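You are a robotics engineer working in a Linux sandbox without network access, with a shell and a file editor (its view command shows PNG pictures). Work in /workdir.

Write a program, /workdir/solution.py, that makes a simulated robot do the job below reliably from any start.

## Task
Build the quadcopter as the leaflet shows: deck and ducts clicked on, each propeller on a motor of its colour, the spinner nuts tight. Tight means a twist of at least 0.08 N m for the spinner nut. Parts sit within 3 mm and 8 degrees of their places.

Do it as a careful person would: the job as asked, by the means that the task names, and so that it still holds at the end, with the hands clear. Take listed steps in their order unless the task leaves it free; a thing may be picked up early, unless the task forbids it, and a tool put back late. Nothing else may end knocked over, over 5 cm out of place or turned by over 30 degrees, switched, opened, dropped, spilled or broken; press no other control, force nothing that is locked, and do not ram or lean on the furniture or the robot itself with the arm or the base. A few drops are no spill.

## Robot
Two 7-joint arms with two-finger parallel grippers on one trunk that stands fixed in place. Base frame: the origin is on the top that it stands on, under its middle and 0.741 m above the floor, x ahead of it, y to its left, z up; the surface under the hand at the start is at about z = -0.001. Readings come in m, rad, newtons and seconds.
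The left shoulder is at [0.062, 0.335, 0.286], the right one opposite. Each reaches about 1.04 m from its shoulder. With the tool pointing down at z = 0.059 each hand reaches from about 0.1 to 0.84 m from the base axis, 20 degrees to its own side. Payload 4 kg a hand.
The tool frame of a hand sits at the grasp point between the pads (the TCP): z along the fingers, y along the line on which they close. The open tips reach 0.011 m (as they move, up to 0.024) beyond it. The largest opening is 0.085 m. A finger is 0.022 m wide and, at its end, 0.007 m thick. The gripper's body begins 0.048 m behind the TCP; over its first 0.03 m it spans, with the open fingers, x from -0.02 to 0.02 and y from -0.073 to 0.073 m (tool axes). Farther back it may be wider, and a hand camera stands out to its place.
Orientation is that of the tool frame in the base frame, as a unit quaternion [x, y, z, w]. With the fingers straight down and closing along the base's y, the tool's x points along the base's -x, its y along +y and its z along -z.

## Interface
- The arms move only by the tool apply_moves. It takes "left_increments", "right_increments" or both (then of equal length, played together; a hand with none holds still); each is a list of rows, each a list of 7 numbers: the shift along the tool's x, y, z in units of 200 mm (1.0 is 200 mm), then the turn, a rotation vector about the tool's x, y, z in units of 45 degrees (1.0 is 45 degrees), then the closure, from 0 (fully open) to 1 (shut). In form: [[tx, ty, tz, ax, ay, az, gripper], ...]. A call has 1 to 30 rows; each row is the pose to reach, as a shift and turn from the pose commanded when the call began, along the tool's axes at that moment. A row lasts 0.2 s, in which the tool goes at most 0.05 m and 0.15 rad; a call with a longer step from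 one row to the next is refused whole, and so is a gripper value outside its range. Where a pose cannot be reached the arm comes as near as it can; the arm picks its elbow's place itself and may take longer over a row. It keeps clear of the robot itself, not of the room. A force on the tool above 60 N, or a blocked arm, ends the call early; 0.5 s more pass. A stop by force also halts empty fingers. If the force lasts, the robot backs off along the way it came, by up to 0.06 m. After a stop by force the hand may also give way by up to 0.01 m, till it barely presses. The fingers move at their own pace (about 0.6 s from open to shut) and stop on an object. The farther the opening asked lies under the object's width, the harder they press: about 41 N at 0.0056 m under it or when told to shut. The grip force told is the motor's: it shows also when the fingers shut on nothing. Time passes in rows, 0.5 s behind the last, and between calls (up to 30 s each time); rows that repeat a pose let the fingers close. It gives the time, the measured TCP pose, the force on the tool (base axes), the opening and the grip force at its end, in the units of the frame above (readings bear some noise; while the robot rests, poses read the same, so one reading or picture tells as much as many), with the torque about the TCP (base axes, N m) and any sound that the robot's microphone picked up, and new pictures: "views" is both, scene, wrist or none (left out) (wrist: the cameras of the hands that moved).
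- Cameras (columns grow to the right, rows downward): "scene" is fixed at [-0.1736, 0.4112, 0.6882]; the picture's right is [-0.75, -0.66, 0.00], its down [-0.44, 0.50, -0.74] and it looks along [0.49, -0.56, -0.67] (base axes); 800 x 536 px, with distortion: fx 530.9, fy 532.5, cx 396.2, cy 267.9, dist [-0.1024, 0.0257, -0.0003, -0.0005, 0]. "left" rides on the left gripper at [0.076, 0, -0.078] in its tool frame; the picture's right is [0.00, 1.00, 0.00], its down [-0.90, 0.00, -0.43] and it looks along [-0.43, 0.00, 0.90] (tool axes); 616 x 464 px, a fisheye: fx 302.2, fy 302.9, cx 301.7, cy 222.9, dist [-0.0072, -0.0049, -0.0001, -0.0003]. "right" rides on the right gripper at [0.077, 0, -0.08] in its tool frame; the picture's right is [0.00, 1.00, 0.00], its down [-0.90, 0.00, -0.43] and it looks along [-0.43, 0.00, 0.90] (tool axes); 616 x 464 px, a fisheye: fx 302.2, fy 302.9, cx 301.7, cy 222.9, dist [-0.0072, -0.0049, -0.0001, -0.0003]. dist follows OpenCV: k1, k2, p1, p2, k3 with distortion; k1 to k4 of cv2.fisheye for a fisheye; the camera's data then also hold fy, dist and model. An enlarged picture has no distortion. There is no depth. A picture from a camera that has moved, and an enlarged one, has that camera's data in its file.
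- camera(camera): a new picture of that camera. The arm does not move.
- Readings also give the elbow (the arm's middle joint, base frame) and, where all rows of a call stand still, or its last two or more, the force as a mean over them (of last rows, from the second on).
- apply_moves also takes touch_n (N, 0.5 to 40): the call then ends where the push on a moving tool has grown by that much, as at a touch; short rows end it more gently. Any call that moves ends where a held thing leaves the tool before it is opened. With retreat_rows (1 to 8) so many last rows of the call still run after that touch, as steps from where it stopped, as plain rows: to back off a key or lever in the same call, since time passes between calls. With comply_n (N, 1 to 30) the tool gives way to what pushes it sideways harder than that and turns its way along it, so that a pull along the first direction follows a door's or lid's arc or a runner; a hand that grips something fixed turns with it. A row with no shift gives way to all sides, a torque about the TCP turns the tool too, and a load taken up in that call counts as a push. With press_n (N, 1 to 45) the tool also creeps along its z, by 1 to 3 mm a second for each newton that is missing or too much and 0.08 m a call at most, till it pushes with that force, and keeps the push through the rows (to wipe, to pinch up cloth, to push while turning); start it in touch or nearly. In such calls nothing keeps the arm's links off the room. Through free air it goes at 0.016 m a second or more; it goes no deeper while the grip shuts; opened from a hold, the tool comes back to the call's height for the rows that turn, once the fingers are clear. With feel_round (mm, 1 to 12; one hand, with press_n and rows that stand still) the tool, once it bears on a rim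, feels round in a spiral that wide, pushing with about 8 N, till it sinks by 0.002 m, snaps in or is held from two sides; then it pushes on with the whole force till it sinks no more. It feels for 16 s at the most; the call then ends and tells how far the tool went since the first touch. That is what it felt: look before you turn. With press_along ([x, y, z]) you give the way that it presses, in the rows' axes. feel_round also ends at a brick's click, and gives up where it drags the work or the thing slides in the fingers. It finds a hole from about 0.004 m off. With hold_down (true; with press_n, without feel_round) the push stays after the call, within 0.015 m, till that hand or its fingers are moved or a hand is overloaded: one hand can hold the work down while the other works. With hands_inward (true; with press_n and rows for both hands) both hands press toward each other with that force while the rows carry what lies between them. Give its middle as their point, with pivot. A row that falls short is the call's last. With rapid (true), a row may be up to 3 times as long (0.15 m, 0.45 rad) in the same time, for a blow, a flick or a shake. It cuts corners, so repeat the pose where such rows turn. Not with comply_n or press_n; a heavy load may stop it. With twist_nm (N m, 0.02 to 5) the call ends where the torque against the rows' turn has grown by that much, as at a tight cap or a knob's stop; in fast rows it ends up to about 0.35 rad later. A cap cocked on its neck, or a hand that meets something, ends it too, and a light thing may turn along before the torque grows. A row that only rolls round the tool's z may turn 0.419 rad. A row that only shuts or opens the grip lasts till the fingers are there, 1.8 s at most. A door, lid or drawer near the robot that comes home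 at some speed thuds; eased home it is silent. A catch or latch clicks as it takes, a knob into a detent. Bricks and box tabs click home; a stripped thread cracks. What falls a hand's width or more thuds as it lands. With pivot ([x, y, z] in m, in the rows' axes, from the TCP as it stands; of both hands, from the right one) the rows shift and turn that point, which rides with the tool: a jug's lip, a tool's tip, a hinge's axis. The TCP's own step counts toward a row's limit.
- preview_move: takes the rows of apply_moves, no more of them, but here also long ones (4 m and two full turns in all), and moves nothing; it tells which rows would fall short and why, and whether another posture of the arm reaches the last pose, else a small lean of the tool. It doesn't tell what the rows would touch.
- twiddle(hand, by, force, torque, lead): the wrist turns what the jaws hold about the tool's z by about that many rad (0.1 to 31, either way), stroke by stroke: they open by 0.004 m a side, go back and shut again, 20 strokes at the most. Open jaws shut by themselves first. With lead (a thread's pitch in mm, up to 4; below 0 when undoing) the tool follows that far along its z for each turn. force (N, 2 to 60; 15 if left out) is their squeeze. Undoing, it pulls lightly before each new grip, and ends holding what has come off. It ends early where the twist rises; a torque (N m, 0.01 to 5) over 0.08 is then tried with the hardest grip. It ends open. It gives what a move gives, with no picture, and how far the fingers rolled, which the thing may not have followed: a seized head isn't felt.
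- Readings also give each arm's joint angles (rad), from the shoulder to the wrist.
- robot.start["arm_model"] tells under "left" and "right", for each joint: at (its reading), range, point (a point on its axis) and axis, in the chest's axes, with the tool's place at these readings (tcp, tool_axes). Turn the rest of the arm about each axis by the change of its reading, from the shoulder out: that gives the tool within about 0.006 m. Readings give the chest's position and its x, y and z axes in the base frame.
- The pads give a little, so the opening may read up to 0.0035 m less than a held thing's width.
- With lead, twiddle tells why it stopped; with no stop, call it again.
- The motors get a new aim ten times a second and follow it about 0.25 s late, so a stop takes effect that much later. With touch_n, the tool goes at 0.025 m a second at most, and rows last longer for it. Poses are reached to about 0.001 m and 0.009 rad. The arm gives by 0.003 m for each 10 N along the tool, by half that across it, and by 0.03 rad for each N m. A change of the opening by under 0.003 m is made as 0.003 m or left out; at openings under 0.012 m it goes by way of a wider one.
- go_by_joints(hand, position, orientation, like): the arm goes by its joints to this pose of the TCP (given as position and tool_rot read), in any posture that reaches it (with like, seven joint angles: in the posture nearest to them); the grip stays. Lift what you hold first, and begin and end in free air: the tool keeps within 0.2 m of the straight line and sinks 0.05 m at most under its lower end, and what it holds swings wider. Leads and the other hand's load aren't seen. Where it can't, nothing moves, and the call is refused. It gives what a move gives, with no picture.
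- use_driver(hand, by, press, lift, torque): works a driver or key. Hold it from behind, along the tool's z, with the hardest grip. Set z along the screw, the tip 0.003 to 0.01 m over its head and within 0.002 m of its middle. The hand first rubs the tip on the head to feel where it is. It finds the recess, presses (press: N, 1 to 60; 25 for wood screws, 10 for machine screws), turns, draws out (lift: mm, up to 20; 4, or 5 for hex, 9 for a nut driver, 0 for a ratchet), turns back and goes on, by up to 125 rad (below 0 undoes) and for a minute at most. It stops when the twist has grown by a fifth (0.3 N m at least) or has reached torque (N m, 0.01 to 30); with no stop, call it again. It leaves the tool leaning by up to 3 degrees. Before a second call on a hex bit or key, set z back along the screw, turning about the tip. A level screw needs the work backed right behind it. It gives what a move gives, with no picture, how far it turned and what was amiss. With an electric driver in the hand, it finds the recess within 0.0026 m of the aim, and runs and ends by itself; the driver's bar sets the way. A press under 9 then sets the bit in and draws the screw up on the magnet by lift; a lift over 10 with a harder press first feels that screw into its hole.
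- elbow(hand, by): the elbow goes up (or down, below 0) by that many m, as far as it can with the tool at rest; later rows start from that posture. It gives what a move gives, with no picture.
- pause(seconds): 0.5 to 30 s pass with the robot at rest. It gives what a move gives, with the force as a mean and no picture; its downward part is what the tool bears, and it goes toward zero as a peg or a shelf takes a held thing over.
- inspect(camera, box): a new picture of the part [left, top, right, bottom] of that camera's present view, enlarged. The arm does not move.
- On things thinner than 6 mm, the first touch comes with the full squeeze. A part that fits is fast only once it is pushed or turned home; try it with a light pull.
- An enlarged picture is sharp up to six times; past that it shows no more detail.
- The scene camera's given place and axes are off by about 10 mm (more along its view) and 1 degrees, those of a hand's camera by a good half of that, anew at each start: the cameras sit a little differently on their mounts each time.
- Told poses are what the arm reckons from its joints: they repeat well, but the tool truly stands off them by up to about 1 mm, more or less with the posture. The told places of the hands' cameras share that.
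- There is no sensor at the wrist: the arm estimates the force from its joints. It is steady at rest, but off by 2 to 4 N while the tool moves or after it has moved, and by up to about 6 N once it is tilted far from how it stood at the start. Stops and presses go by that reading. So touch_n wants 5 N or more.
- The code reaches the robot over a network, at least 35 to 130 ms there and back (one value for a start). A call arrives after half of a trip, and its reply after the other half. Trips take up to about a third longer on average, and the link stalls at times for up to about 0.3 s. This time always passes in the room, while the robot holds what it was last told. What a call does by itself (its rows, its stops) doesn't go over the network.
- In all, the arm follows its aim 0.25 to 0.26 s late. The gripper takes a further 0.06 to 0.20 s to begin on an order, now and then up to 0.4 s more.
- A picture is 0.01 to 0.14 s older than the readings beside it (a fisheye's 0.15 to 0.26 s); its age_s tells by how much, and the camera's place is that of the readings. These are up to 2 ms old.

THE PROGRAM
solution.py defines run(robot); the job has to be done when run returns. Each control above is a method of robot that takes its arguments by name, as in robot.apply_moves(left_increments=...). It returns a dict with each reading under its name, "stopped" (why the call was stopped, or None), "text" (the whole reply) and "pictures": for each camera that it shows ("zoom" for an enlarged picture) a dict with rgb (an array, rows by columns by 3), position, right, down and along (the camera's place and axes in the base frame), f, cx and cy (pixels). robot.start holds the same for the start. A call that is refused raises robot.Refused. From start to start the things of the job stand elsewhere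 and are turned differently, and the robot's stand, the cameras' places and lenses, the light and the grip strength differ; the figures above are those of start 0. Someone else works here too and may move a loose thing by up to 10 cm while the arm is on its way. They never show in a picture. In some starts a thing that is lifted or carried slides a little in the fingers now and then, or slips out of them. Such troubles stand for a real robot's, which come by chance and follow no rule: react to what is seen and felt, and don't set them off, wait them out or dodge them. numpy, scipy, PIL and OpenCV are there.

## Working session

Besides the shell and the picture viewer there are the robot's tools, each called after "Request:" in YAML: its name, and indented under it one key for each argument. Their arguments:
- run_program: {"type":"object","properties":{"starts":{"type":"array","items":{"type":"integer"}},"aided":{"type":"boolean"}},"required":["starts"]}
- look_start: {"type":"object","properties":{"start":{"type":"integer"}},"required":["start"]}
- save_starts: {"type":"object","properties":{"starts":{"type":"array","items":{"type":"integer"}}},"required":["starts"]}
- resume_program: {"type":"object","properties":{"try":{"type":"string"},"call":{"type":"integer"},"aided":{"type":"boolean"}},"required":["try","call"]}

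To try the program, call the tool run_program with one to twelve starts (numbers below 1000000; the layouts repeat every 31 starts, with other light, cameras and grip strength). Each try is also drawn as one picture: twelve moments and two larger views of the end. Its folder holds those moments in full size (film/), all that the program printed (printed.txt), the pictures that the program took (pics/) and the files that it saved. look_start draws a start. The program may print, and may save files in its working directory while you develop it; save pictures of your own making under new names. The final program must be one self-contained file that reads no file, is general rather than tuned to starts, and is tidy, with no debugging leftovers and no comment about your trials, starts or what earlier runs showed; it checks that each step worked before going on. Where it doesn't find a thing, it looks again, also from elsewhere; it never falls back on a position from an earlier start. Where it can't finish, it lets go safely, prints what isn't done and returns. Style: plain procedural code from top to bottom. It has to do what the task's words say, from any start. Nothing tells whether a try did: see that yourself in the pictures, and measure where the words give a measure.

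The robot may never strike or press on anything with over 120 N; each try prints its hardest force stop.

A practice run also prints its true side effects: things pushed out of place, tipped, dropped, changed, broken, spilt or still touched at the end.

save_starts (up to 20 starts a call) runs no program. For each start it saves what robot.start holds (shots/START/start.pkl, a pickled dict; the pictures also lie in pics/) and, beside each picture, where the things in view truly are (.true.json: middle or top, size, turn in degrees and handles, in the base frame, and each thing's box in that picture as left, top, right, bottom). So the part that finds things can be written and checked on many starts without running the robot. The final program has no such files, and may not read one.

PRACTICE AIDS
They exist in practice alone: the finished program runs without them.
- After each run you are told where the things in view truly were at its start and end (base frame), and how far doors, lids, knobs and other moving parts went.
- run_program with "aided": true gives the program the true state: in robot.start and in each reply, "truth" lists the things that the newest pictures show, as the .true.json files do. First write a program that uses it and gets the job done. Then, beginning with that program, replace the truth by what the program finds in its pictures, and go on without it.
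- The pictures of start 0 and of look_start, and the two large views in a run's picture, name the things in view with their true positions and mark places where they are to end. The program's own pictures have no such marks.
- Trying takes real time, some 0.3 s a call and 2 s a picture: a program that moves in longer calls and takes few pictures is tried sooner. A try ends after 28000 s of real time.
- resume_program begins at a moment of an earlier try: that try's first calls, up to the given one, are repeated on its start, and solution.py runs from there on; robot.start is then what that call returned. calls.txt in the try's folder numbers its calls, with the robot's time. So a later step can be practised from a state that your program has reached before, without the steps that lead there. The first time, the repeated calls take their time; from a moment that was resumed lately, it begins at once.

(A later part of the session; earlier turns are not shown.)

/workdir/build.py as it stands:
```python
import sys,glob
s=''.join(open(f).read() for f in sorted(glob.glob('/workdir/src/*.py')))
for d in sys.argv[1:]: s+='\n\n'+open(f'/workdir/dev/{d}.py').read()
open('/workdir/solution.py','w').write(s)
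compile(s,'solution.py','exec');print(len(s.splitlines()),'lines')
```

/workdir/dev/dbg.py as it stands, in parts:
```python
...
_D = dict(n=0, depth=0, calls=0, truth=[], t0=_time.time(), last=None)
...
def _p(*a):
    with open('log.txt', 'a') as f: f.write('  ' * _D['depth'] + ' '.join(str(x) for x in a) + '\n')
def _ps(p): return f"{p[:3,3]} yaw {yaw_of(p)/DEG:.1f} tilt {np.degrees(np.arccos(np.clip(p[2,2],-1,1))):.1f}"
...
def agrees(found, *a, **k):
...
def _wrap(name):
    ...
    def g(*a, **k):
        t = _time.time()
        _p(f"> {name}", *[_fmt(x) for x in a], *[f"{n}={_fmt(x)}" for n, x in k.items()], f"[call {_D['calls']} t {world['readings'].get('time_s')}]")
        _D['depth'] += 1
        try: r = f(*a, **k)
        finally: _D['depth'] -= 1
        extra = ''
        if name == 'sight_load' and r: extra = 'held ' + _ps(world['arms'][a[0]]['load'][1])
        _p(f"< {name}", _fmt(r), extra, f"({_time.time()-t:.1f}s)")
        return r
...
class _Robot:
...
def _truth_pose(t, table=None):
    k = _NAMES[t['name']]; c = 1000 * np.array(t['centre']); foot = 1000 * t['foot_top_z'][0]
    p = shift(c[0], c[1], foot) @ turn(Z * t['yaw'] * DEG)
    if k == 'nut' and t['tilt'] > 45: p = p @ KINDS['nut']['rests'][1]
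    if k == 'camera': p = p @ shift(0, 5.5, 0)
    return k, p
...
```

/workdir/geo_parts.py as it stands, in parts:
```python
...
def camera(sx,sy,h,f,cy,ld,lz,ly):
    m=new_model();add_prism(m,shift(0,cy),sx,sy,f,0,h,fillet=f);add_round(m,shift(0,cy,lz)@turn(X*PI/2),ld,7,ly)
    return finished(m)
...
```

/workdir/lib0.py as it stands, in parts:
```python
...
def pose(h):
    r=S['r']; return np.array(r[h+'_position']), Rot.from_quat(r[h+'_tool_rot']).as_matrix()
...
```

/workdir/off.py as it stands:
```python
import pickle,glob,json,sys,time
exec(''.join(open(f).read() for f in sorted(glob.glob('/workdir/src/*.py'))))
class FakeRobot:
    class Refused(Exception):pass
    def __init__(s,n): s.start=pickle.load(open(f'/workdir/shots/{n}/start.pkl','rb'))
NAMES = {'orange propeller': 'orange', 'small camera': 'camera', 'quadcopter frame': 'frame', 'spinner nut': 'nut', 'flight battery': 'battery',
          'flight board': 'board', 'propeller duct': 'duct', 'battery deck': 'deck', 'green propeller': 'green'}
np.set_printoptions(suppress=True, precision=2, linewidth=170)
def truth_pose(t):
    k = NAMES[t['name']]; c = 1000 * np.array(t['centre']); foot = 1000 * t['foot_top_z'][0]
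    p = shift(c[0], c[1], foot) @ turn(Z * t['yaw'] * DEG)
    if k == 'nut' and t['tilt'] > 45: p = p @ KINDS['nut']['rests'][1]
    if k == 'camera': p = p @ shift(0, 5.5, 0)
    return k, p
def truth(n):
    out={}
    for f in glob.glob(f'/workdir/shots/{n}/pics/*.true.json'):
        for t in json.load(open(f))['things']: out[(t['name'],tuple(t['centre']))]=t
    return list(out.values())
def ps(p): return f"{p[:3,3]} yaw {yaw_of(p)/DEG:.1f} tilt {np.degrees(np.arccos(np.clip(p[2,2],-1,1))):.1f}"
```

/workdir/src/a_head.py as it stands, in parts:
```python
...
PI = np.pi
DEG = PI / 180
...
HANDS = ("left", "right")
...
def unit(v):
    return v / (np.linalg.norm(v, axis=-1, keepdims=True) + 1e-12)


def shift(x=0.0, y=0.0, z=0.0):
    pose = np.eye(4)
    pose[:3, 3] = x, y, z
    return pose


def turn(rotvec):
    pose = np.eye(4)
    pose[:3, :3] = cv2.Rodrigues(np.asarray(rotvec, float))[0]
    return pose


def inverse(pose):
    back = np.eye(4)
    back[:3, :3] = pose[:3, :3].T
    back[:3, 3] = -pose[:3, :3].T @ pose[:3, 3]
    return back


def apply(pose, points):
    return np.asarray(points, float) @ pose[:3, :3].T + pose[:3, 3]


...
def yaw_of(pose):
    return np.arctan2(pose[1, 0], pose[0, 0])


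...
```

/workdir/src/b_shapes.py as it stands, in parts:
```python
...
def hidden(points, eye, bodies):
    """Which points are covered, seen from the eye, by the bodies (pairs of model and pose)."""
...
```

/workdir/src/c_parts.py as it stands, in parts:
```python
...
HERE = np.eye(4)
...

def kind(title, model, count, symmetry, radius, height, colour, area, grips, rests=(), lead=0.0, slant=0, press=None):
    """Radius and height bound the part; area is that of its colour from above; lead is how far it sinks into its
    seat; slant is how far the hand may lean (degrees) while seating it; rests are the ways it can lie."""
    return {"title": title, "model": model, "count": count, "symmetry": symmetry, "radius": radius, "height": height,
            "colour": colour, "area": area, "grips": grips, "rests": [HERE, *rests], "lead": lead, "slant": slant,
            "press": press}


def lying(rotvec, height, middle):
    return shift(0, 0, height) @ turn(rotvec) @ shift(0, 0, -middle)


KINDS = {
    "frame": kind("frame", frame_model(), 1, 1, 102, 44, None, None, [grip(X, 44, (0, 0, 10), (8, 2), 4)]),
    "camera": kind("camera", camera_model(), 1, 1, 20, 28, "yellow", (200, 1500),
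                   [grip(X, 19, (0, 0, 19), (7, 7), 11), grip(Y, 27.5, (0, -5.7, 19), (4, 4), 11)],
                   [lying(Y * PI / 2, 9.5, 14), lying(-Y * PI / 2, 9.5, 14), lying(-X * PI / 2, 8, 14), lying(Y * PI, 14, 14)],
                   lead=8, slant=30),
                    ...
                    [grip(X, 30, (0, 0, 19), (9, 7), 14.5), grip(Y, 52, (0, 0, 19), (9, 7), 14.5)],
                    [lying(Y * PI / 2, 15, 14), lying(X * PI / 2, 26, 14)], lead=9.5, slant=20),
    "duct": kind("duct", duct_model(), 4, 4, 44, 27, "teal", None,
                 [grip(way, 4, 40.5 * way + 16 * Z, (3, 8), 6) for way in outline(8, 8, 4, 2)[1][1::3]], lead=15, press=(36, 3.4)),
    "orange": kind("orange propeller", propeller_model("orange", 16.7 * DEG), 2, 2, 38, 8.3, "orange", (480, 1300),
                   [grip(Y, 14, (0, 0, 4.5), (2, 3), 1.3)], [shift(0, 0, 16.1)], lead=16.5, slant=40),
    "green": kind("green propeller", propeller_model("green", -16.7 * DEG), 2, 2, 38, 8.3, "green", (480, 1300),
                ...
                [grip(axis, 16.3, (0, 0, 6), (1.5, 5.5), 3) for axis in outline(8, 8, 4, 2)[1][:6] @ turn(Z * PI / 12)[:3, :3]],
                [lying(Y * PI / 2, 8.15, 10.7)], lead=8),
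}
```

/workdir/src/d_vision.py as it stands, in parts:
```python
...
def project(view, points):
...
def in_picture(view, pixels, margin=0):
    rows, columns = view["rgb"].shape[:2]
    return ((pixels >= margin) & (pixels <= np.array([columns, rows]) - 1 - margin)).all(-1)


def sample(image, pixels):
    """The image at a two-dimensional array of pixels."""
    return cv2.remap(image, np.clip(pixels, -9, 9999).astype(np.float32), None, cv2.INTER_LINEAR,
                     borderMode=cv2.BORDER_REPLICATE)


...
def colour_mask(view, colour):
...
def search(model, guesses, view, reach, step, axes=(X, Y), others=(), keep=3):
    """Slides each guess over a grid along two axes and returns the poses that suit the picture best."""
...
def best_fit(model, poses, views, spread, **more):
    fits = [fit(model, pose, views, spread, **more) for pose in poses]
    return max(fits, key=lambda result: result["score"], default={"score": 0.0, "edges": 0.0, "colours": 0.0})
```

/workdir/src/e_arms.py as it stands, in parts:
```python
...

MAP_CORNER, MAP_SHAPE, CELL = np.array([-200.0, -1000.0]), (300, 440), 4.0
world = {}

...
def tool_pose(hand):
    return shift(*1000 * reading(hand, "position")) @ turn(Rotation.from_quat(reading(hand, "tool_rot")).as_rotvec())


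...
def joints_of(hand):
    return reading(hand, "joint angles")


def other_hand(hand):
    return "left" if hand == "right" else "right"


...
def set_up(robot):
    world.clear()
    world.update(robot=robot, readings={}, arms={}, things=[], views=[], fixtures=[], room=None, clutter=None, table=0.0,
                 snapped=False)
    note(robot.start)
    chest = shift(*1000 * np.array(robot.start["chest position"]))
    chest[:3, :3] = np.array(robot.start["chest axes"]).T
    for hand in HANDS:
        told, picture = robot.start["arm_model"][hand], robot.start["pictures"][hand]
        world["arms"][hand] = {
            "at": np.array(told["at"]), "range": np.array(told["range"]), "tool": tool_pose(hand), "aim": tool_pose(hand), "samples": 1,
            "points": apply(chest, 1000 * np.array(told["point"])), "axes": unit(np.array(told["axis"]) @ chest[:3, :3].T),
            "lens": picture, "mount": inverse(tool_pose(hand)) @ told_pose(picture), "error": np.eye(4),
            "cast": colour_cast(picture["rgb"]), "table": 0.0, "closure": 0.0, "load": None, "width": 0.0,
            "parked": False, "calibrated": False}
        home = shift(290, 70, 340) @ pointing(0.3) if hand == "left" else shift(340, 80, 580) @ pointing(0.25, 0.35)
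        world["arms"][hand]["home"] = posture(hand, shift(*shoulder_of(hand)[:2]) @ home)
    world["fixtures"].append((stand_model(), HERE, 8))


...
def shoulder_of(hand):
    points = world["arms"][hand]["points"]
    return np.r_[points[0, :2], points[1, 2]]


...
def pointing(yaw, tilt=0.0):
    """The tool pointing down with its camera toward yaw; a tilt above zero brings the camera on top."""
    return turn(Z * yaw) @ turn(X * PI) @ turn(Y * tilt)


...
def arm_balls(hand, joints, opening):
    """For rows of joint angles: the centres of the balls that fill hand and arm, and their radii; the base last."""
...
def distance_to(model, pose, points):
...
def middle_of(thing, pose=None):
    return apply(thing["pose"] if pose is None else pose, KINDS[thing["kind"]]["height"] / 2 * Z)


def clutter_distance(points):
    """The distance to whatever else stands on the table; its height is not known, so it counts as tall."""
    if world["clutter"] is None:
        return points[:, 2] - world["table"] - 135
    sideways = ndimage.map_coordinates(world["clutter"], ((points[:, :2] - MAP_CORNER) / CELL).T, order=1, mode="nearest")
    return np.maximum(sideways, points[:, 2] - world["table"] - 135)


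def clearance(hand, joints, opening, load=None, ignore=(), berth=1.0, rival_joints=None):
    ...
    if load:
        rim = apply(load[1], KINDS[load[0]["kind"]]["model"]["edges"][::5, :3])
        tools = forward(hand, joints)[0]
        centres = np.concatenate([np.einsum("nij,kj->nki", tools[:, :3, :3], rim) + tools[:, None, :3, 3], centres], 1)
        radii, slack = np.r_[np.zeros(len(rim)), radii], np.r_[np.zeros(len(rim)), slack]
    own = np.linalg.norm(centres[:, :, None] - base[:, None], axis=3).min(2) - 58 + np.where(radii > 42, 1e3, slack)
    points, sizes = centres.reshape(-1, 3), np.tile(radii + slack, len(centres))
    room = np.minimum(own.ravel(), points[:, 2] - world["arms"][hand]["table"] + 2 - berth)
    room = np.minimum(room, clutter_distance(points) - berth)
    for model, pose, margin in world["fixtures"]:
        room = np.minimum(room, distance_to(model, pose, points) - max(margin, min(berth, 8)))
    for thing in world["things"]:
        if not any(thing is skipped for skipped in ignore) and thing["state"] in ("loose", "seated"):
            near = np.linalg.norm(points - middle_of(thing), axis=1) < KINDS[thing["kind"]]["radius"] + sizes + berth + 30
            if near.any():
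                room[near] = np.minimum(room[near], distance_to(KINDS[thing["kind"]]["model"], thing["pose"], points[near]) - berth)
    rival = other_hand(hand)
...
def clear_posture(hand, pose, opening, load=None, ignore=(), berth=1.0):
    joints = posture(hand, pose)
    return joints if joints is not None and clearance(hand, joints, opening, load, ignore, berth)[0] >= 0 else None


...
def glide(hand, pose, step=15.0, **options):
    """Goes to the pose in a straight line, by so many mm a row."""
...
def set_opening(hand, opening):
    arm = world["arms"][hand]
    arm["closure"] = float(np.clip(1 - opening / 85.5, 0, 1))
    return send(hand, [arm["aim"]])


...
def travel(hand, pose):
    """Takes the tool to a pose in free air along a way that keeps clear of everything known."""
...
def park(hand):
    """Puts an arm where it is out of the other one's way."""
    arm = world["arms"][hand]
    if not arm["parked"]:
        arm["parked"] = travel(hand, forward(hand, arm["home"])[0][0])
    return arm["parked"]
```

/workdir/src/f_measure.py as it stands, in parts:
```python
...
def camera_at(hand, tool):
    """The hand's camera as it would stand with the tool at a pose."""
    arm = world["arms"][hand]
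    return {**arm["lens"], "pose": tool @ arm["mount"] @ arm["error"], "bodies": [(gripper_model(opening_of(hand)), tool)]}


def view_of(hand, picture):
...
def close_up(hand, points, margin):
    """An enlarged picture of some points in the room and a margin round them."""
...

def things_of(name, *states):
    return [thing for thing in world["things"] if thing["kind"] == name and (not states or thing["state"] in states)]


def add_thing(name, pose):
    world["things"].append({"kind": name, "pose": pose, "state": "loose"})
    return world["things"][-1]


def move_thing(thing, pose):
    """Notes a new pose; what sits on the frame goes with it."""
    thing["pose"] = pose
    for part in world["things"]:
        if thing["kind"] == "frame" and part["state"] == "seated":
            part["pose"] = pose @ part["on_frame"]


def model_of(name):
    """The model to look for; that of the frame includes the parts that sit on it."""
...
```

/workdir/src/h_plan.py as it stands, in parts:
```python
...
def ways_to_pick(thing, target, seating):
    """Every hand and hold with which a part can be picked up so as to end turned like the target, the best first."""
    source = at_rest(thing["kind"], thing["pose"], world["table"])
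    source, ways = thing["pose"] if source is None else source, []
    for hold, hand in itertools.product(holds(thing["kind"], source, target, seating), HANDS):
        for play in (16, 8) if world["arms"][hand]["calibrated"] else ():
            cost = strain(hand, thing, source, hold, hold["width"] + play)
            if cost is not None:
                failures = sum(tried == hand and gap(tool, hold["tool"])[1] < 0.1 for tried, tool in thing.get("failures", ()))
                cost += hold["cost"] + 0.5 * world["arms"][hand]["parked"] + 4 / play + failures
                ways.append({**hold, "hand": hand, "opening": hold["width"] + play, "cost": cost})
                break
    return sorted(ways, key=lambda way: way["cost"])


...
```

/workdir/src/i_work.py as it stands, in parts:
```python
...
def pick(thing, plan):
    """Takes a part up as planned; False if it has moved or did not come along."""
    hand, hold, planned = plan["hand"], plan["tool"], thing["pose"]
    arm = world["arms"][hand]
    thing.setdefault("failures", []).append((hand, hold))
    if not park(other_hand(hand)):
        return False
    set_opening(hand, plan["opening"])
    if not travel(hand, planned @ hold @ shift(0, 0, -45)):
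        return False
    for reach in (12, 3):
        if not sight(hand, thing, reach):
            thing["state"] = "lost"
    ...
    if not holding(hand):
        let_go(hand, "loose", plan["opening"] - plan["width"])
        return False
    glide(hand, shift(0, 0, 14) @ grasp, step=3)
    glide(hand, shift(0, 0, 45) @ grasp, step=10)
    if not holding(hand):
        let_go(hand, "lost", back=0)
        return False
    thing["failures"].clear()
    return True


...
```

View /workdir/tmp/m.png

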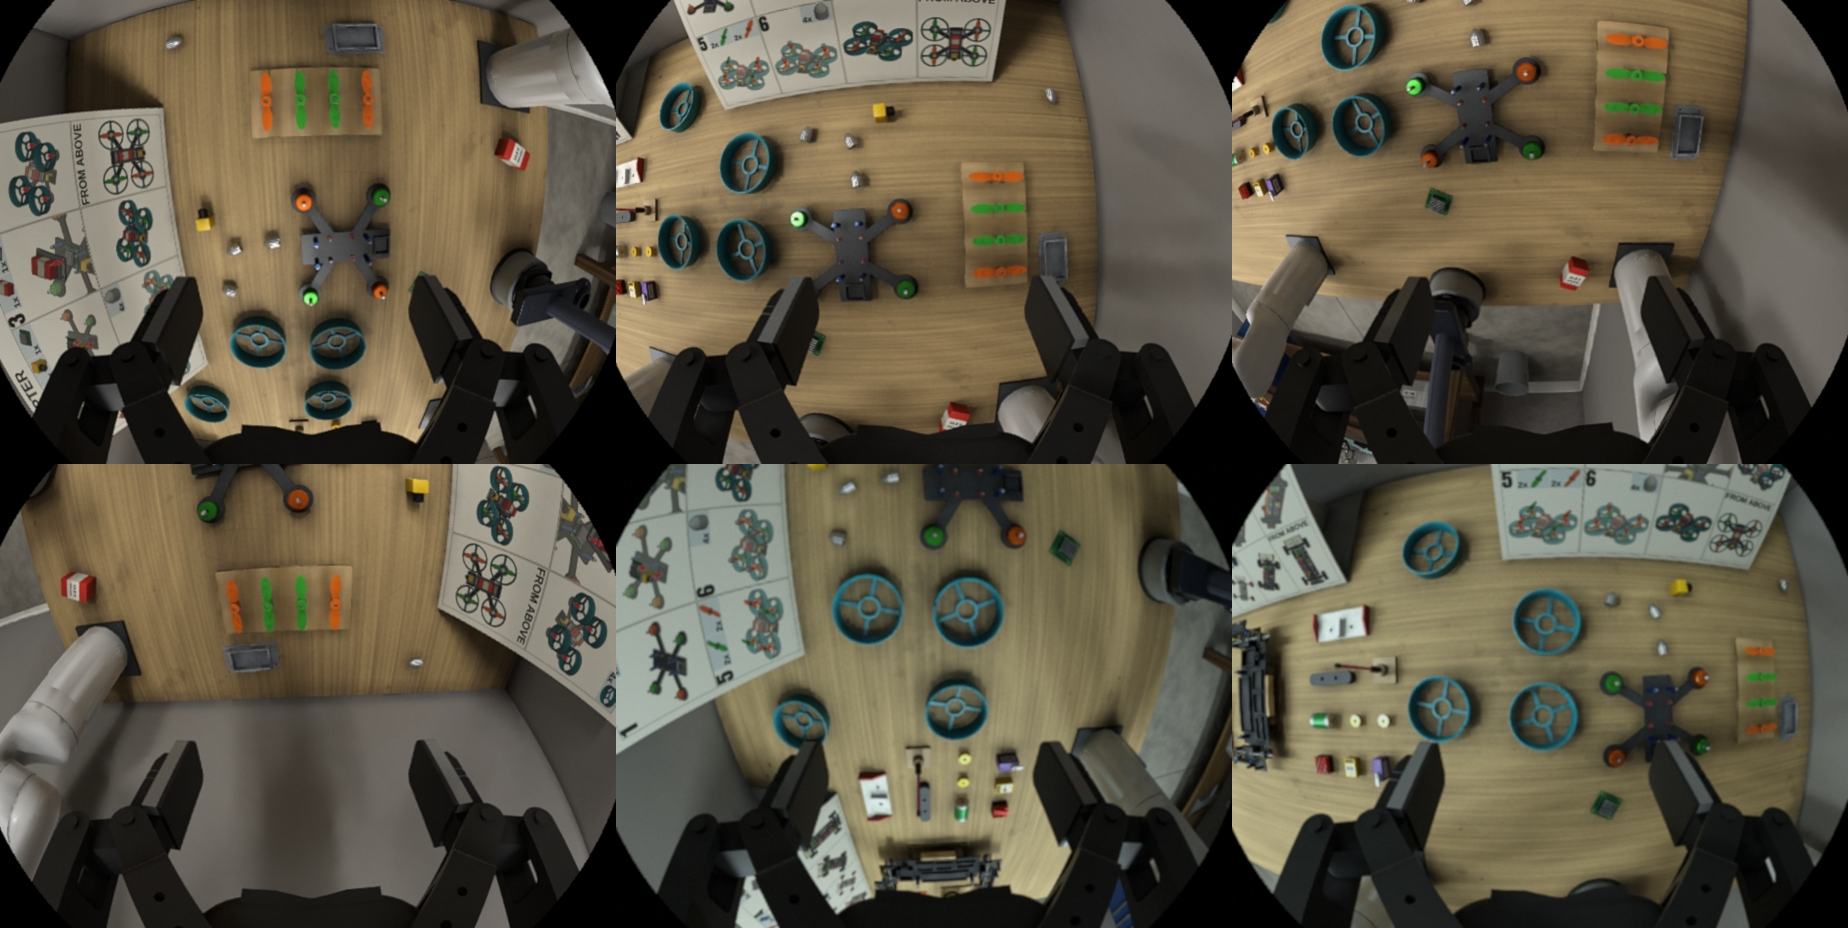

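```bash
cd /workdir && cat > tmp/t.py <<'E'
exec(open('/workdir/off.py').read())
seen={}
for n in range(21):
    for t in truth(n):
        if t['name'] not in NAMES: seen.setdefault(t['name'],[]).append((n,t['centre'],t['size'],t['yaw'],t['foot_top_z']))
for k,v in seen.items():
    print(k,len(v)); 
    for e in v[:4]: print('   ',e)
E
python3 tmp/t.py; grep -h "twiddle\|strokes" runs/013*/log.txt runs/014*/log.txt | cut -c1-330; grep -h twiddle runs/013*/calls.txt | cut -c1-200; ls runs/014*
```

```text
#287 twiddle {'hand': 'right', 'by': 12, 'lead': 1.0, 'torque': 0.12} pos [ 376.5 -133.5   66.9] F [-0.2, 0.0, -1.3] M [-0.13, 0.17, 0.07] open 0.0256 0.1  ['fingers rolled: 12.008', 'strokes: 5']
#289 twiddle {'hand': 'right', 'by': 12, 'lead': 1.0, 'torque': 0.12} pos [ 377.  -134.    66.2] F [0.3, 0.1, -2.4] M [-0.18, 0.03, 0.09] open 0.0244 0.1  ['fingers rolled: 12.008', 'strokes: 5']
#291 twiddle {'hand': 'right', 'by': 12, 'lead': 1.0, 'torque': 0.12} pos [ 376.8 -134.8   65.2] F [-0.4, -0.4, -1.2] M [-0.02, 0.08, 0.17] open 0.0244 0.0  ['fingers rolled: 12.008', 'strokes: 5']
#295 twiddle {'hand': 'right', 'by': 6, 'lead': 1.0, 'torque': 0.12} pos [ 376.8 -135.2   65. ] F [0.3, 0.4, -0.8] M [-0.14, 0.03, 0.1] open 0.0244 0.0 STOP ['fingers rolled: 1.798', 'strokes: 3', 'stopped: the twist at the wrist rose to the torque asked for']
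{'stopped': 'the twist at the wrist rose to the torque asked for', 'time_s': 678.7, 'fingers rolled': 1.798, 'strokes': 3, 'pictures': {}}
#298 twiddle {'hand': 'right', 'by': 6, 'lead': 1.0, 'torque': 0.12} pos [ 376.8 -135.3   65. ] F [1.8, 0.2, -0.9] M [-0.09, 0.44, 0.25] open 0.0244 0.1 STOP ['fingers rolled: 0.035', 'strokes: 2', 'stopped: the twist at the wrist rose to the torque asked for']
{'stopped': 'the twist at the wrist rose to the torque asked for', 'time_s': 691.6, 'fingers rolled': 0.035, 'strokes': 2, 'pictures': {}}
#301 twiddle {'hand': 'right', 'by': 6, 'lead': 1.0, 'torque': 0.12} pos [ 376.6 -135.4   64.9] F [-0.1, 0.2, -1.7] M [-0.18, 0.11, 0.0] open 0.0244 0.1 STOP ['fingers rolled: 0.035', 'strokes: 2', 'stopped: the twist at the wrist rose to the torque asked for']
{'stopped': 'the twist at the wrist rose to the torque asked for', 'time_s': 703.3, 'fingers rolled': 0.035, 'strokes': 2, 'pictures': {}}
287 548.1 s twiddle
289 595.9 s twiddle
291 652.0 s twiddle
calls.txt
f001.jpg
f002.jpg
f003.jpg
f004.jpg
f005.jpg
f006.jpg
f007.jpg
f008.jpg
film
film.png
log.txt
pics
printed.txt
solution.py
```

```bash
cd /workdir
python3 - <<'E'
import re
s=open('src/e_arms.py').read()
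s=s.replace('''MAP_CORNER, MAP_SHAPE, CELL = np.array([-200.0, -1000.0]), (300, 440), 4.0
''','''CELL = 4.0
CELLS = np.moveaxis(np.mgrid[-200:1000:CELL, -1000:760:CELL, 0:1], 0, 3)[:, :, 0]
''')
s=s.replace('''def clutter_distance(points):
    """The distance to whatever else stands on the table; its height is not known, so it counts as tall."""
    if world["clutter"] is None:
        return points[:, 2] - world["table"] - 135
    sideways = ndimage.map_coordinates(world["clutter"], ((points[:, :2] - MAP_CORNER) / CELL).T, order=1, mode="nearest")
    return np.maximum(sideways, points[:, 2] - world["table"] - 135)
''','''def on_map(values, points):
    return ndimage.map_coordinates(values, ((points - CELLS[0, 0])[:, :2] / CELL).T, order=1, mode="nearest")


def room_distance(points):
    """The distance to the walls, to the leaflets that lean back from the bare top, and to whatever else stands on it."""
    room, height = world["room"], points[:, 2] - world["table"]
    if room is None:
        return height - 280
    depth, side = (points @ room["axes"])[:, :2].T
    leaning = 0.88 * on_map(room["leaflets"], points - 0.5 * np.clip(height, 0, 270)[:, None] * room["axes"][:, 0]) - 4
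    return np.min([side - room["right"] - 4, room["back"] - depth - 4, np.maximum(leaning, height - 275),
                   np.maximum(on_map(room["clutter"], points), height - 135)], axis=0)
''')
s=s.replace('clutter_distance(points) - berth','room_distance(points) - berth')
s=s.replace('''room=None, clutter=None, table=0.0,
                 snapped=False)''','''room=None, table=0.0, snapped=False)
    world["things"] = [{"kind": name, "pose": None, "state": "lost", "failures": []}
                       for name, facts in KINDS.items() for _ in range(facts["count"])]''').replace('arms={}, things=[], ','arms={}, ')
open('src/e_arms.py','w').write(s)
s=open('src/h_plan.py').read()
s=s.replace('clutter_distance','room_distance').replace('thing.get("failures", ())','thing["failures"]')
open('src/h_plan.py','w').write(s)
s=open('src/i_work.py').read()
s=s.replace('thing.setdefault("failures", []).append','thing["failures"].append')
open('src/i_work.py','w').write(s)
s=open('src/f_measure.py').read()
s=s.replace('''def add_thing(name, pose):
    world["things"].append({"kind": name, "pose": pose, "state": "loose"})
    return world["things"][-1]


''','')
s=s.replace('''def things_of(name, *states):
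    return [thing for thing in world["things"] if thing["kind"] == name and''','''def things_of(name, *states):
    return [thing for thing in world["things"] if name in (None, thing["kind"]) and''')
open('src/f_measure.py','w').write(s)
s=open('src/c_parts.py').read()
s=s.replace('rests=(), lead','rests=(HERE,), lead').replace('"rests": [HERE, *rests]','"rests": rests').replace('rests are the ways it can lie.','rests are the ways it can lie, the usual one first.')
s=s.replace('[lying(Y * PI / 2, 9.5, 14), lying(-Y','[HERE, lying(Y * PI / 2, 9.5, 14), lying(-Y').replace('[lying(Y * PI / 2, 15, 14), ','[HERE, lying(Y * PI / 2, 15, 14), ')
s=s.replace('[shift(0, 0, 16.1)]','[shift(0, 0, 16.1), HERE]').replace('[lying(Y * PI / 2, 8.15, 10.7)]','[lying(Y * PI / 2, 8.15, 10.7), HERE]')
s=s.replace('102, 44, None, None,','102, 44, "grey", (6000, 22000),').replace('"teal", None,','"teal", (3500, 11000),')
open('src/c_parts.py','w').write(s)
for f in ('off.py','dev/dbg.py'):
    s=open(f).read().replace("['rests'][1]","['rests'][0]"); open(f,'w').write(s)
E
cat > src/g_survey.py <<'E'


# ---------------------------------------------------------------- mapping the table

def grown(mask, margin):
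    """A mask of the map widened by so many mm, or narrowed if they are below zero."""
    if margin < 0:
        return ~grown(~mask, -margin)
    return cv2.distanceTransform((~mask).astype(np.uint8), cv2.DIST_L2, 5) * CELL <= margin + 0.01


def without_specks(mask, least):
    _, labels, stats, _ = cv2.connectedComponentsWithStats(mask.astype(np.uint8))
    return mask & (stats[labels, cv2.CC_STAT_AREA] >= least)


def unhidden(hand, camera, points, joints):
    """Which points a hand's camera sees past its fingers, the mast and the arms, whose postures are given."""
    eye, pixels = camera["pose"][:3, 3], project(camera, points)
    seen = in_picture(camera, pixels, 3) & (np.linalg.norm(pixels - [camera["cx"], camera["cy"]], axis=1) < camera["f"])
    seen[seen] = ~hidden(points[seen], eye, [*camera["bodies"], world["fixtures"][0][:2]])
    for arm in HANDS:
        centres, radii = arm_balls(arm, joints[arm], 85)
        large = radii > (40 if arm == hand else 8)
        offsets = centres[0, large] - eye
        along = unit(points[seen] - eye) @ offsets.T
        seen[seen] = ~((along > 0) & ((offsets ** 2).sum(1) - along ** 2 < (radii[large] + 3) ** 2)).any(1)
    return seen


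def chart(view):
    """Lays a wide picture out on the map: which cells it shows, and which of them are bare wood."""
    arm = world["arms"][view["hand"]]
    view["pose"], view["table"] = view["told"] @ arm["error"], arm["table"]
    cells, eye = CELLS + arm["table"] * Z, view["pose"][:3, 3]
    seen = np.linalg.norm(cells - eye, axis=2) < min(1.6 * eye[2], 570)
    seen[seen] = unhidden(view["hand"], view, cells[seen], view["joints"])
    light = view["rgb"].max(2)
    even = np.abs(np.log((light + 12.0) / (cv2.medianBlur(light, 11) + 12.0))) < 0.3
    strange = without_specks(~((colour_mask(view, "wood") > 0) & even), 16)
    view.update(pixels=project(view, cells).astype(np.float32), seen=seen, explained=np.zeros_like(seen))
    view["bare"] = seen & (sample(cv2.blur(strange.astype(np.float32), (3, 3)), view["pixels"]) < 0.2)


def shadow_of(view, model, pose):
    """The cells that a body covers in a wide picture."""
    eye, mask = view["pose"][:3, 3], np.zeros(CELLS.shape[:2], np.uint8)
    ring = np.array([(np.cos(a), np.sin(a), 0) for a in (np.arange(16) + 0.5) * PI / 8])
    for at, hx, hy, corner, z0, z1, _ in model["solids"]:
        rim = np.sign(ring) * [hx, hy, 0] + corner * ring
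        rays = apply(pose @ inverse(at), np.vstack([rim + z0 * Z, rim + z1 * Z])) - eye
        if rays[:, 2].max() < -20:
            cells = (eye + rays * (view["table"] - eye[2]) / rays[:, 2:] - CELLS[0, 0]) / CELL
            cv2.fillConvexPoly(mask, cv2.convexHull(np.round(cells[:, 1::-1]).astype(np.int32)), 1)
    return mask > 0


def covered_cells(view):
    """The cells that the known parts cover in a wide picture."""
    mask = np.zeros_like(view["seen"])
    for thing in things_of(None, "loose", "seated", "held"):
        mask |= shadow_of(view, KINDS[thing["kind"]]["model"], thing["pose"])
    return mask


def room_axes(rim):
    """The directions of the walls, from the cells where the bare top ends."""
    def sharpness(yaw):
        counts = [np.histogram(values, 800, (-1200, 1200))[0] for values in (rim @ turn(Z * yaw)[:3, :2]).T]
        return (ndimage.gaussian_filter1d(np.array(counts, float), 1.5) ** 2).sum()

    return turn(Z * max(np.arange(-25, 25, 0.25) * DEG, key=sharpness))[:3, :3]


def draw_map():
    """Works out the walls, the leaflets and the clutter from all wide pictures."""
    views = world["views"]
    seen, bare = (np.any([view[key] for view in views], axis=0) for key in ("seen", "bare"))
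    for view in views:
        view["explained"] |= grown(covered_cells(view), 12)
    safe = np.any([grown(view["bare"] | view["explained"] & view["seen"], -6) for view in views], axis=0)
    top = ndimage.binary_fill_holes(without_specks(grown(grown(bare, -8), 8), 1200))
    axes = room_axes(CELLS[top & grown(seen & ~top, CELL)])
    depth, side = np.moveaxis(CELLS @ axes[:, :2], 2, 0)
    front, right = np.sort(depth[top])[25], np.sort(side[top])[25]
    columns = np.round((side - side.min()) / CELL).astype(int)
    farthest = np.full(columns.max() + 1, front)
    np.maximum.at(farthest, columns[top], depth[top])
    farthest = ndimage.grey_closing(farthest, 31)
    foot = np.median(farthest[np.unique(columns[np.abs(side - right - 360) < 170])])
    inside = (depth > front) & (depth < farthest[columns]) & (side > right)
    stand = distance_to(*world["fixtures"][0][:2], CELLS.reshape(-1, 3)).reshape(seen.shape) < 24
    clutter = without_specks(grown(inside, -20) & ~safe & ~stand & (seen | (CELLS[..., 0] > 130)), 10)
    world["room"] = {"axes": axes, "front": front, "right": right, "foot": foot, "back": max(np.sort(depth[top])[-25], foot + 190),
                     "inside": inside, "leaflets": CELL * ndimage.distance_transform_edt((depth < farthest[columns]) | (side < right + 20)),
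                     "clutter": CELL * ndimage.distance_transform_edt(~clutter & (depth < depth.max()))}


# ---------------------------------------------------------------- finding the parts

def candidates(view, name):
    """The places where a wide picture shows a patch that could be such a part, the nearest first."""
    facts, eye = KINDS[name], view["pose"][:3, 3]
    mask = sample(colour_mask(view, facts["colour"]), view["pixels"]) > 127
    mask &= view["seen"] & world["room"]["inside"] & ~grown(covered_cells(view), 4)
    mask = ndimage.binary_fill_holes(grown(grown(mask, 6), -6))
    _, _, stats, centres = cv2.connectedComponentsWithStats(mask.astype(np.uint8))
    sized = [centre for centre, area in zip(centres[1:], stats[1:, cv2.CC_STAT_AREA] * CELL ** 2)
             if facts["area"][0] < area < facts["area"][1]]
    level = apply(facts["rests"][0], facts["height"] / 2 * Z)[2]
    spots = [CELLS[0, 0] + [CELL * row, CELL * column, view["table"]] for column, row in sized]
    return sorted((spot + (eye - spot) * level / (eye - spot)[2] for spot in spots), key=lambda spot: np.linalg.norm(spot - eye))


def identify(hand, thing, spot):
    """Looks closely whether the part lies at a spot, and if so notes its pose."""
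    name, arm = thing["kind"], world["arms"][hand]
    facts, model = KINDS[name], model_of(name)
    reach, step = 0.2 * facts["radius"] + (22 if name == "battery" else 8), np.clip(facts["radius"] / 16, 1.2, 4)
    view, starts = close_up(hand, spot, facts["radius"] + reach), []
    eye = view["pose"][:3, 3]
    for rest in facts["rests"] if arm["calibrated"] else facts["rests"][:1]:
        middle = apply(rest, facts["height"] / 2 * Z)
        centre = spot + (eye - spot) * (arm["table"] + middle[2] - spot[2]) / (eye - spot)[2]
        period = 2 * PI / (facts["symmetry"] if abs(rest[2, 2]) > 0.9 else 1)
        guesses = [shift(*centre) @ turn(Z * yaw) @ shift(*-middle) @ rest for yaw in np.arange(0, period, 1.8 * step / facts["radius"])]
        starts += search(model, guesses, view, reach, step)
    spread = (4, 4, 0.5, 0.2, 0.2, 8) if arm["calibrated"] else (8, 8, 6, 0.7, 0.7, 8)
    found = best_fit(model, starts, [view], spread, reaches=(step + 1, 1.5, 0.9, 0.55, 0.35))
    if not agrees(found):
        return False
    thing.update(state="loose", view=view)
    move_thing(thing, found["pose"])
    return True


def take_stock(hand):
    """Takes a wide picture, adds it to the map and looks in it for the parts that are missing."""
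    view = view_of(hand, world["robot"].camera(camera=hand)["pictures"][hand])
    view["joints"] = {arm: joints_of(arm) for arm in HANDS}
    chart(view)
    world["views"].append(view)
    draw_map()
    for name in KINDS:
        for spot in candidates(view, name)[:6] if things_of(name, "lost") else ():
            known = on_map(covered_cells(view).astype(float), spot[None])[0] > 0.5
            if things_of(name, "lost") and not known:
                identify(hand, things_of(name, "lost")[0], spot)
    draw_map()


def look_at(spot, distance, twist=0.0):
    """Points a hand's camera at a spot on the table and takes stock from there; twist varies the side it looks from."""
    loaded = [hand for hand in HANDS if world["arms"][hand]["load"]]
    around = spot + np.array([(x, y, 0) for x in (-70, 0, 70) for y in (-70, 0, 70)])
    stands = []
    for hand, yaw, tilt in itertools.product(loaded or HANDS, range(-135, 136, 45), (0, 15, -15, 30, -30, 42, -42)):
        bearing = np.arctan2(*(spot - shoulder_of(hand))[1::-1])
        cost = abs(tilt) / 15 + abs(yaw * DEG - twist) / 2 + 1.5 * world["arms"][hand]["parked"]
        stands.append((cost, hand, shift(*spot) @ pointing(bearing + yaw * DEG, tilt * DEG) @ shift(0, 0, -distance)))
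    tries = 0
    for _, hand, stand in sorted(stands, key=lambda entry: entry[0]):
        joints = {hand: clear_posture(hand, stand, 85, world["arms"][hand]["load"], berth=25),
                  other_hand(hand): world["arms"][other_hand(hand)]["home"]}
        if joints[hand] is None or unhidden(hand, {**camera_at(hand, stand), "bodies": []}, around, joints).mean() < 0.5:
            continue
        if park(other_hand(hand)) and travel(hand, stand):
            if not loaded:
                set_opening(hand, 85.5)
            take_stock(hand)
            return True
        tries += 1
        if tries == 3:
            break
    return False


def sweep(twist, whole):
    """Looks over the table from the wall on the right leftward: all of it, or only till nothing is missing."""
    visited = []
    while whole or things_of(None, "lost"):
        room = world["room"]
        spots = [room["axes"] @ [depth, room["right"] + 110 + 220 * k, world["table"]]
                 for k in range(4) for depth in (room["front"] + 150, room["foot"] - 40)[::(-1) ** k]]
        spots = [spot for spot in spots if all(np.linalg.norm(spot - before) > 110 for before in visited)]
        if not spots:
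            break
        visited.append(spots[0])
        look_at(spots[0], 310, twist)


def survey():
    """Maps the table and finds the parts, beginning high over its middle."""
    for hand in HANDS:
        glide(hand, shift(0, 0, max(0, 320 - tool_pose(hand)[2, 3])) @ tool_pose(hand))
    park("left")
    for yaw, tilt in ((0, 22), (-70, 22)):
        if travel("right", shift(*shoulder_of("right")[:2]) @ shift(270, 170, 320) @ pointing(yaw * DEG, tilt * DEG)):
            take_stock("right")
    if world["room"]:
        sweep(0.0, True)
E
cat > dev/t5.py <<'E'
def run(robot):
    robot = _Robot(robot); set_up(robot)
    try: survey()
    except Exception: _p(_tb.format_exc())
    _report(); _map('map'); _pickle.dump(dict(views=[{k: v for k, v in w.items() if k not in ('masks', 'pixels')} for w in world['views']], zooms=_D['zooms'], start=robot.start), open('survey.pkl', 'wb'))
E
cat >> dev/dbg.py <<'E'
_D['zooms'] = []
_identify = identify
def identify(hand, thing, spot):
    t = _time.time(); r = _identify(hand, thing, spot); _p('identify', hand, thing['kind'], spot, r, f'{_time.time()-t:.1f}s')
    if _D['last']: _D['zooms'].append((thing['kind'], spot, r, {k: v for k, v in _D['last']['_dbg'][1][0].items() if k != 'masks'}))
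    return r
for _n in 'look_at'.split(): _wrap(_n)
def _report():
    _p('TIME', world['readings'].get('time_s'), 'calls', _D['calls'], 'real', round(_time.time() - _D['t0']))
    for t in world['things']: _p('THING', t['kind'], t['state'], _ps(t['pose']) if t['pose'] is not None else '')
    if world['room']: _p('ROOM', {k: round(float(v)) for k, v in world['room'].items() if np.ndim(v) == 0}, yaw_of(world['room']['axes']) / DEG)
def _map(name):
    R = world['room']; im = np.zeros((*CELLS.shape[:2], 3), np.uint8); best = np.full(CELLS.shape[:2], 1e9)
    for v in world['views']:
        d = np.where(v['seen'], np.linalg.norm((CELLS - v['pose'][:3, 3])[..., :2], axis=2), 1e9); m = d < best; best[m] = d[m]
        im[m] = sample(v['rgb'], v['pixels'])[m][:, ::-1]
    im = cv2.resize(im, None, fx=2, fy=2)
    def line(mask, col):
        cv2.drawContours(im, cv2.findContours(cv2.resize(mask.astype(np.uint8), None, fx=2, fy=2, interpolation=0), cv2.RETR_LIST, 1)[0], -1, col, 1)
    line(R['inside'], (255, 255, 0)); line(R['clutter'] == 0, (0, 0, 255))
    P = lambda p: tuple(int(x) for x in (2 * (p - CELLS[0, 0]) / CELL)[1::-1])
    for t in things_of(None, 'loose', 'seated'): cv2.circle(im, P(middle_of(t)), int(KINDS[t['kind']]['radius'] / 2) + 2, (0, 255, 0), 1)
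    for v in world['views']: cv2.drawMarker(im, P(v['pose'][:3, 3]), (255, 255, 255) if v['hand'] == 'right' else (255, 0, 255), 0, 8)
    im = im[::-1, ::-1][30:560, 40:].copy(); cv2.putText(im, name + ' ' + ' '.join(t['kind'] for t in things_of(None, 'lost')), (5, 20), 0, 0.6, (255, 255, 255), 1)
    cv2.imwrite(name + '.png', im); return im
E
sed -i "s/if 'kind' in a and 'pose' in a: return f\"<{a\['kind'\]} {a.get('state')} {_ps(a\['pose'\])}>\"/if 'kind' in a and 'pose' in a: return f\"<{a['kind']} {a.get('state')} {_fmt(a['pose'])}>\"/" dev/dbg.py
cat > tmp/o2.py <<'E'
exec(open('/workdir/off.py').read()); import os; os.chdir('/workdir/tmp'); exec(open('/workdir/dev/dbg.py').read())
D=pickle.load(open('/workdir/runs/006_start2/data.pkl','rb')); d=D['data']
r=FakeRobot(2); set_up(r); ims=[]
for i in (3,0,6,9,12,15,18):
    e=d[i]; world['readings'].update(e['r']); t=time.time()
    v=view_of(e['h'],e['pic']); v['joints']={a:joints_of(a) for a in HANDS}; chart(v); world['views'].append(v); t1=time.time(); draw_map()
    print(i,round(t1-t,2),round(time.time()-t1,2),{k: round(float(v)) for k, v in world['room'].items() if np.ndim(v) == 0}, yaw_of(world['room']['axes']) / DEG,{n:len(candidates(v,n)) for n in KINDS})
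    if i in (0,18): ims.append(_map('m'))
cv2.imwrite('m.png',np.hstack(ims))
E
python3 tmp/o2.py
```

```text
3 0.21 0.07 {'front': 94, 'right': -449, 'foot': 549, 'back': 739} 3.0 {'frame': 3, 'camera': 1, 'board': 1, 'deck': 2, 'battery': 0, 'duct': 2, 'orange': 2, 'green': 2, 'nut': 7}
0 0.14 0.06 {'front': -37, 'right': -446, 'foot': 552, 'back': 742} 2.5 {'frame': 3, 'camera': 1, 'board': 1, 'deck': 1, 'battery': 1, 'duct': 0, 'orange': 2, 'green': 3, 'nut': 8}
6 0.12 0.06 {'front': -37, 'right': -446, 'foot': 552, 'back': 742} 2.5 {'frame': 2, 'camera': 0, 'board': 1, 'deck': 3, 'battery': 1, 'duct': 2, 'orange': 2, 'green': 4, 'nut': 4}
9 0.12 0.07 {'front': -41, 'right': -446, 'foot': 552, 'back': 742} 2.5 {'frame': 0, 'camera': 1, 'board': 0, 'deck': 2, 'battery': 1, 'duct': 0, 'orange': 2, 'green': 3, 'nut': 2}
12 0.15 0.07 {'front': -41, 'right': -446, 'foot': 552, 'back': 742} 2.5 {'frame': 4, 'camera': 0, 'board': 1, 'deck': 1, 'battery': 0, 'duct': 2, 'orange': 0, 'green': 1, 'nut': 6}
15 0.15 0.07 {'front': -42, 'right': -448, 'foot': 551, 'back': 741} 2.75 {'frame': 4, 'camera': 1, 'board': 1, 'deck': 2, 'battery': 0, 'duct': 4, 'orange': 2, 'green': 4, 'nut': 13}
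18 0.12 0.07 {'front': -42, 'right': -448, 'foot': 551, 'back': 741} 2.75 {'frame': 3, 'camera': 1, 'board': 1, 'deck': 3, 'battery': 0, 'duct': 3, 'orange': 2, 'green': 4, 'nut': 9}<string>:1135: RuntimeWarning: overflow encountered in multiply
```

View /workdir/tmp/m.png

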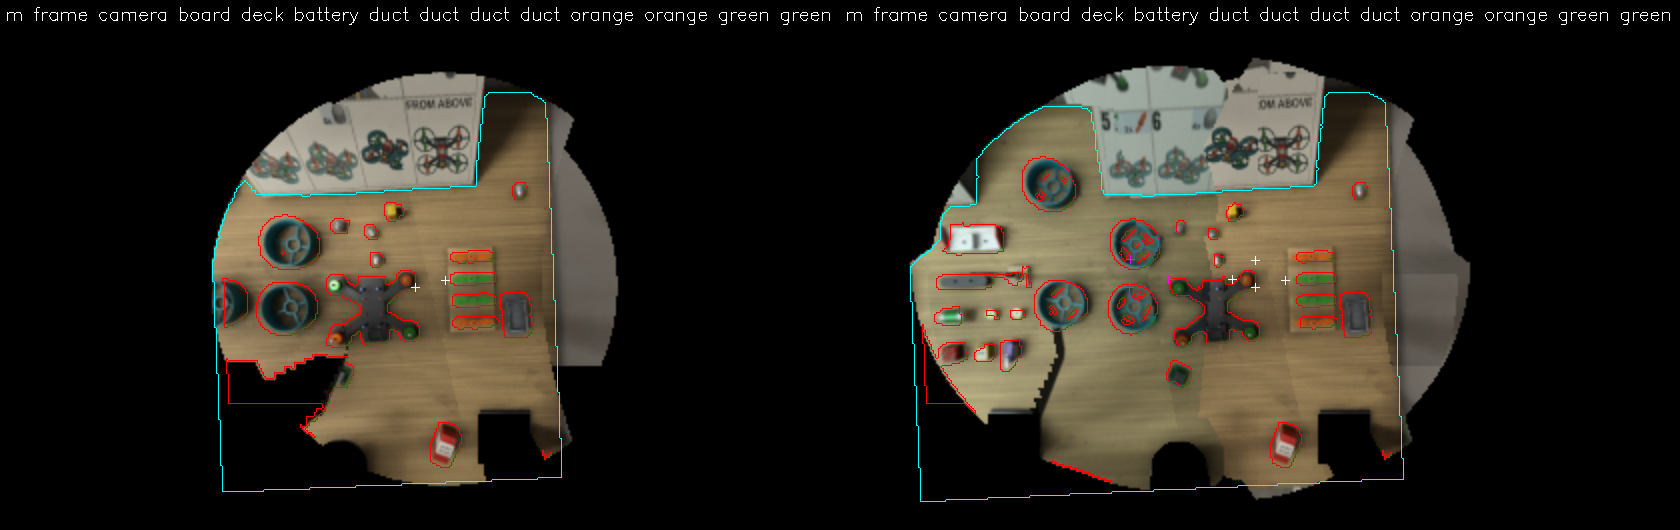

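```bash
cd /workdir && python3 - <<'E'
s=open('src/g_survey.py').read()
s=s.replace('5) * CELL <= margin + 0.01','5) <= margin / CELL + 0.01')
s=s.replace('(seen | (CELLS[..., 0] > 130))','(grown(seen, -12) | (CELLS[..., 0] > 130))')
s=s.replace('mask &= view["seen"] & world','mask &= grown(view["seen"], -12) & world')
open('src/g_survey.py','w').write(s)
s=open('src/c_parts.py').read()
i=s.index('    "duct": kind('); j=s.index('    "orange": kind(')
d=s[i:j]; s=s[:i]+s[j:]; s=s.replace('KINDS = {\n','KINDS = {\n'+d)
open('src/c_parts.py','w').write(s)
E
python3 build.py dbg t5
```

```text
1683 lines
```

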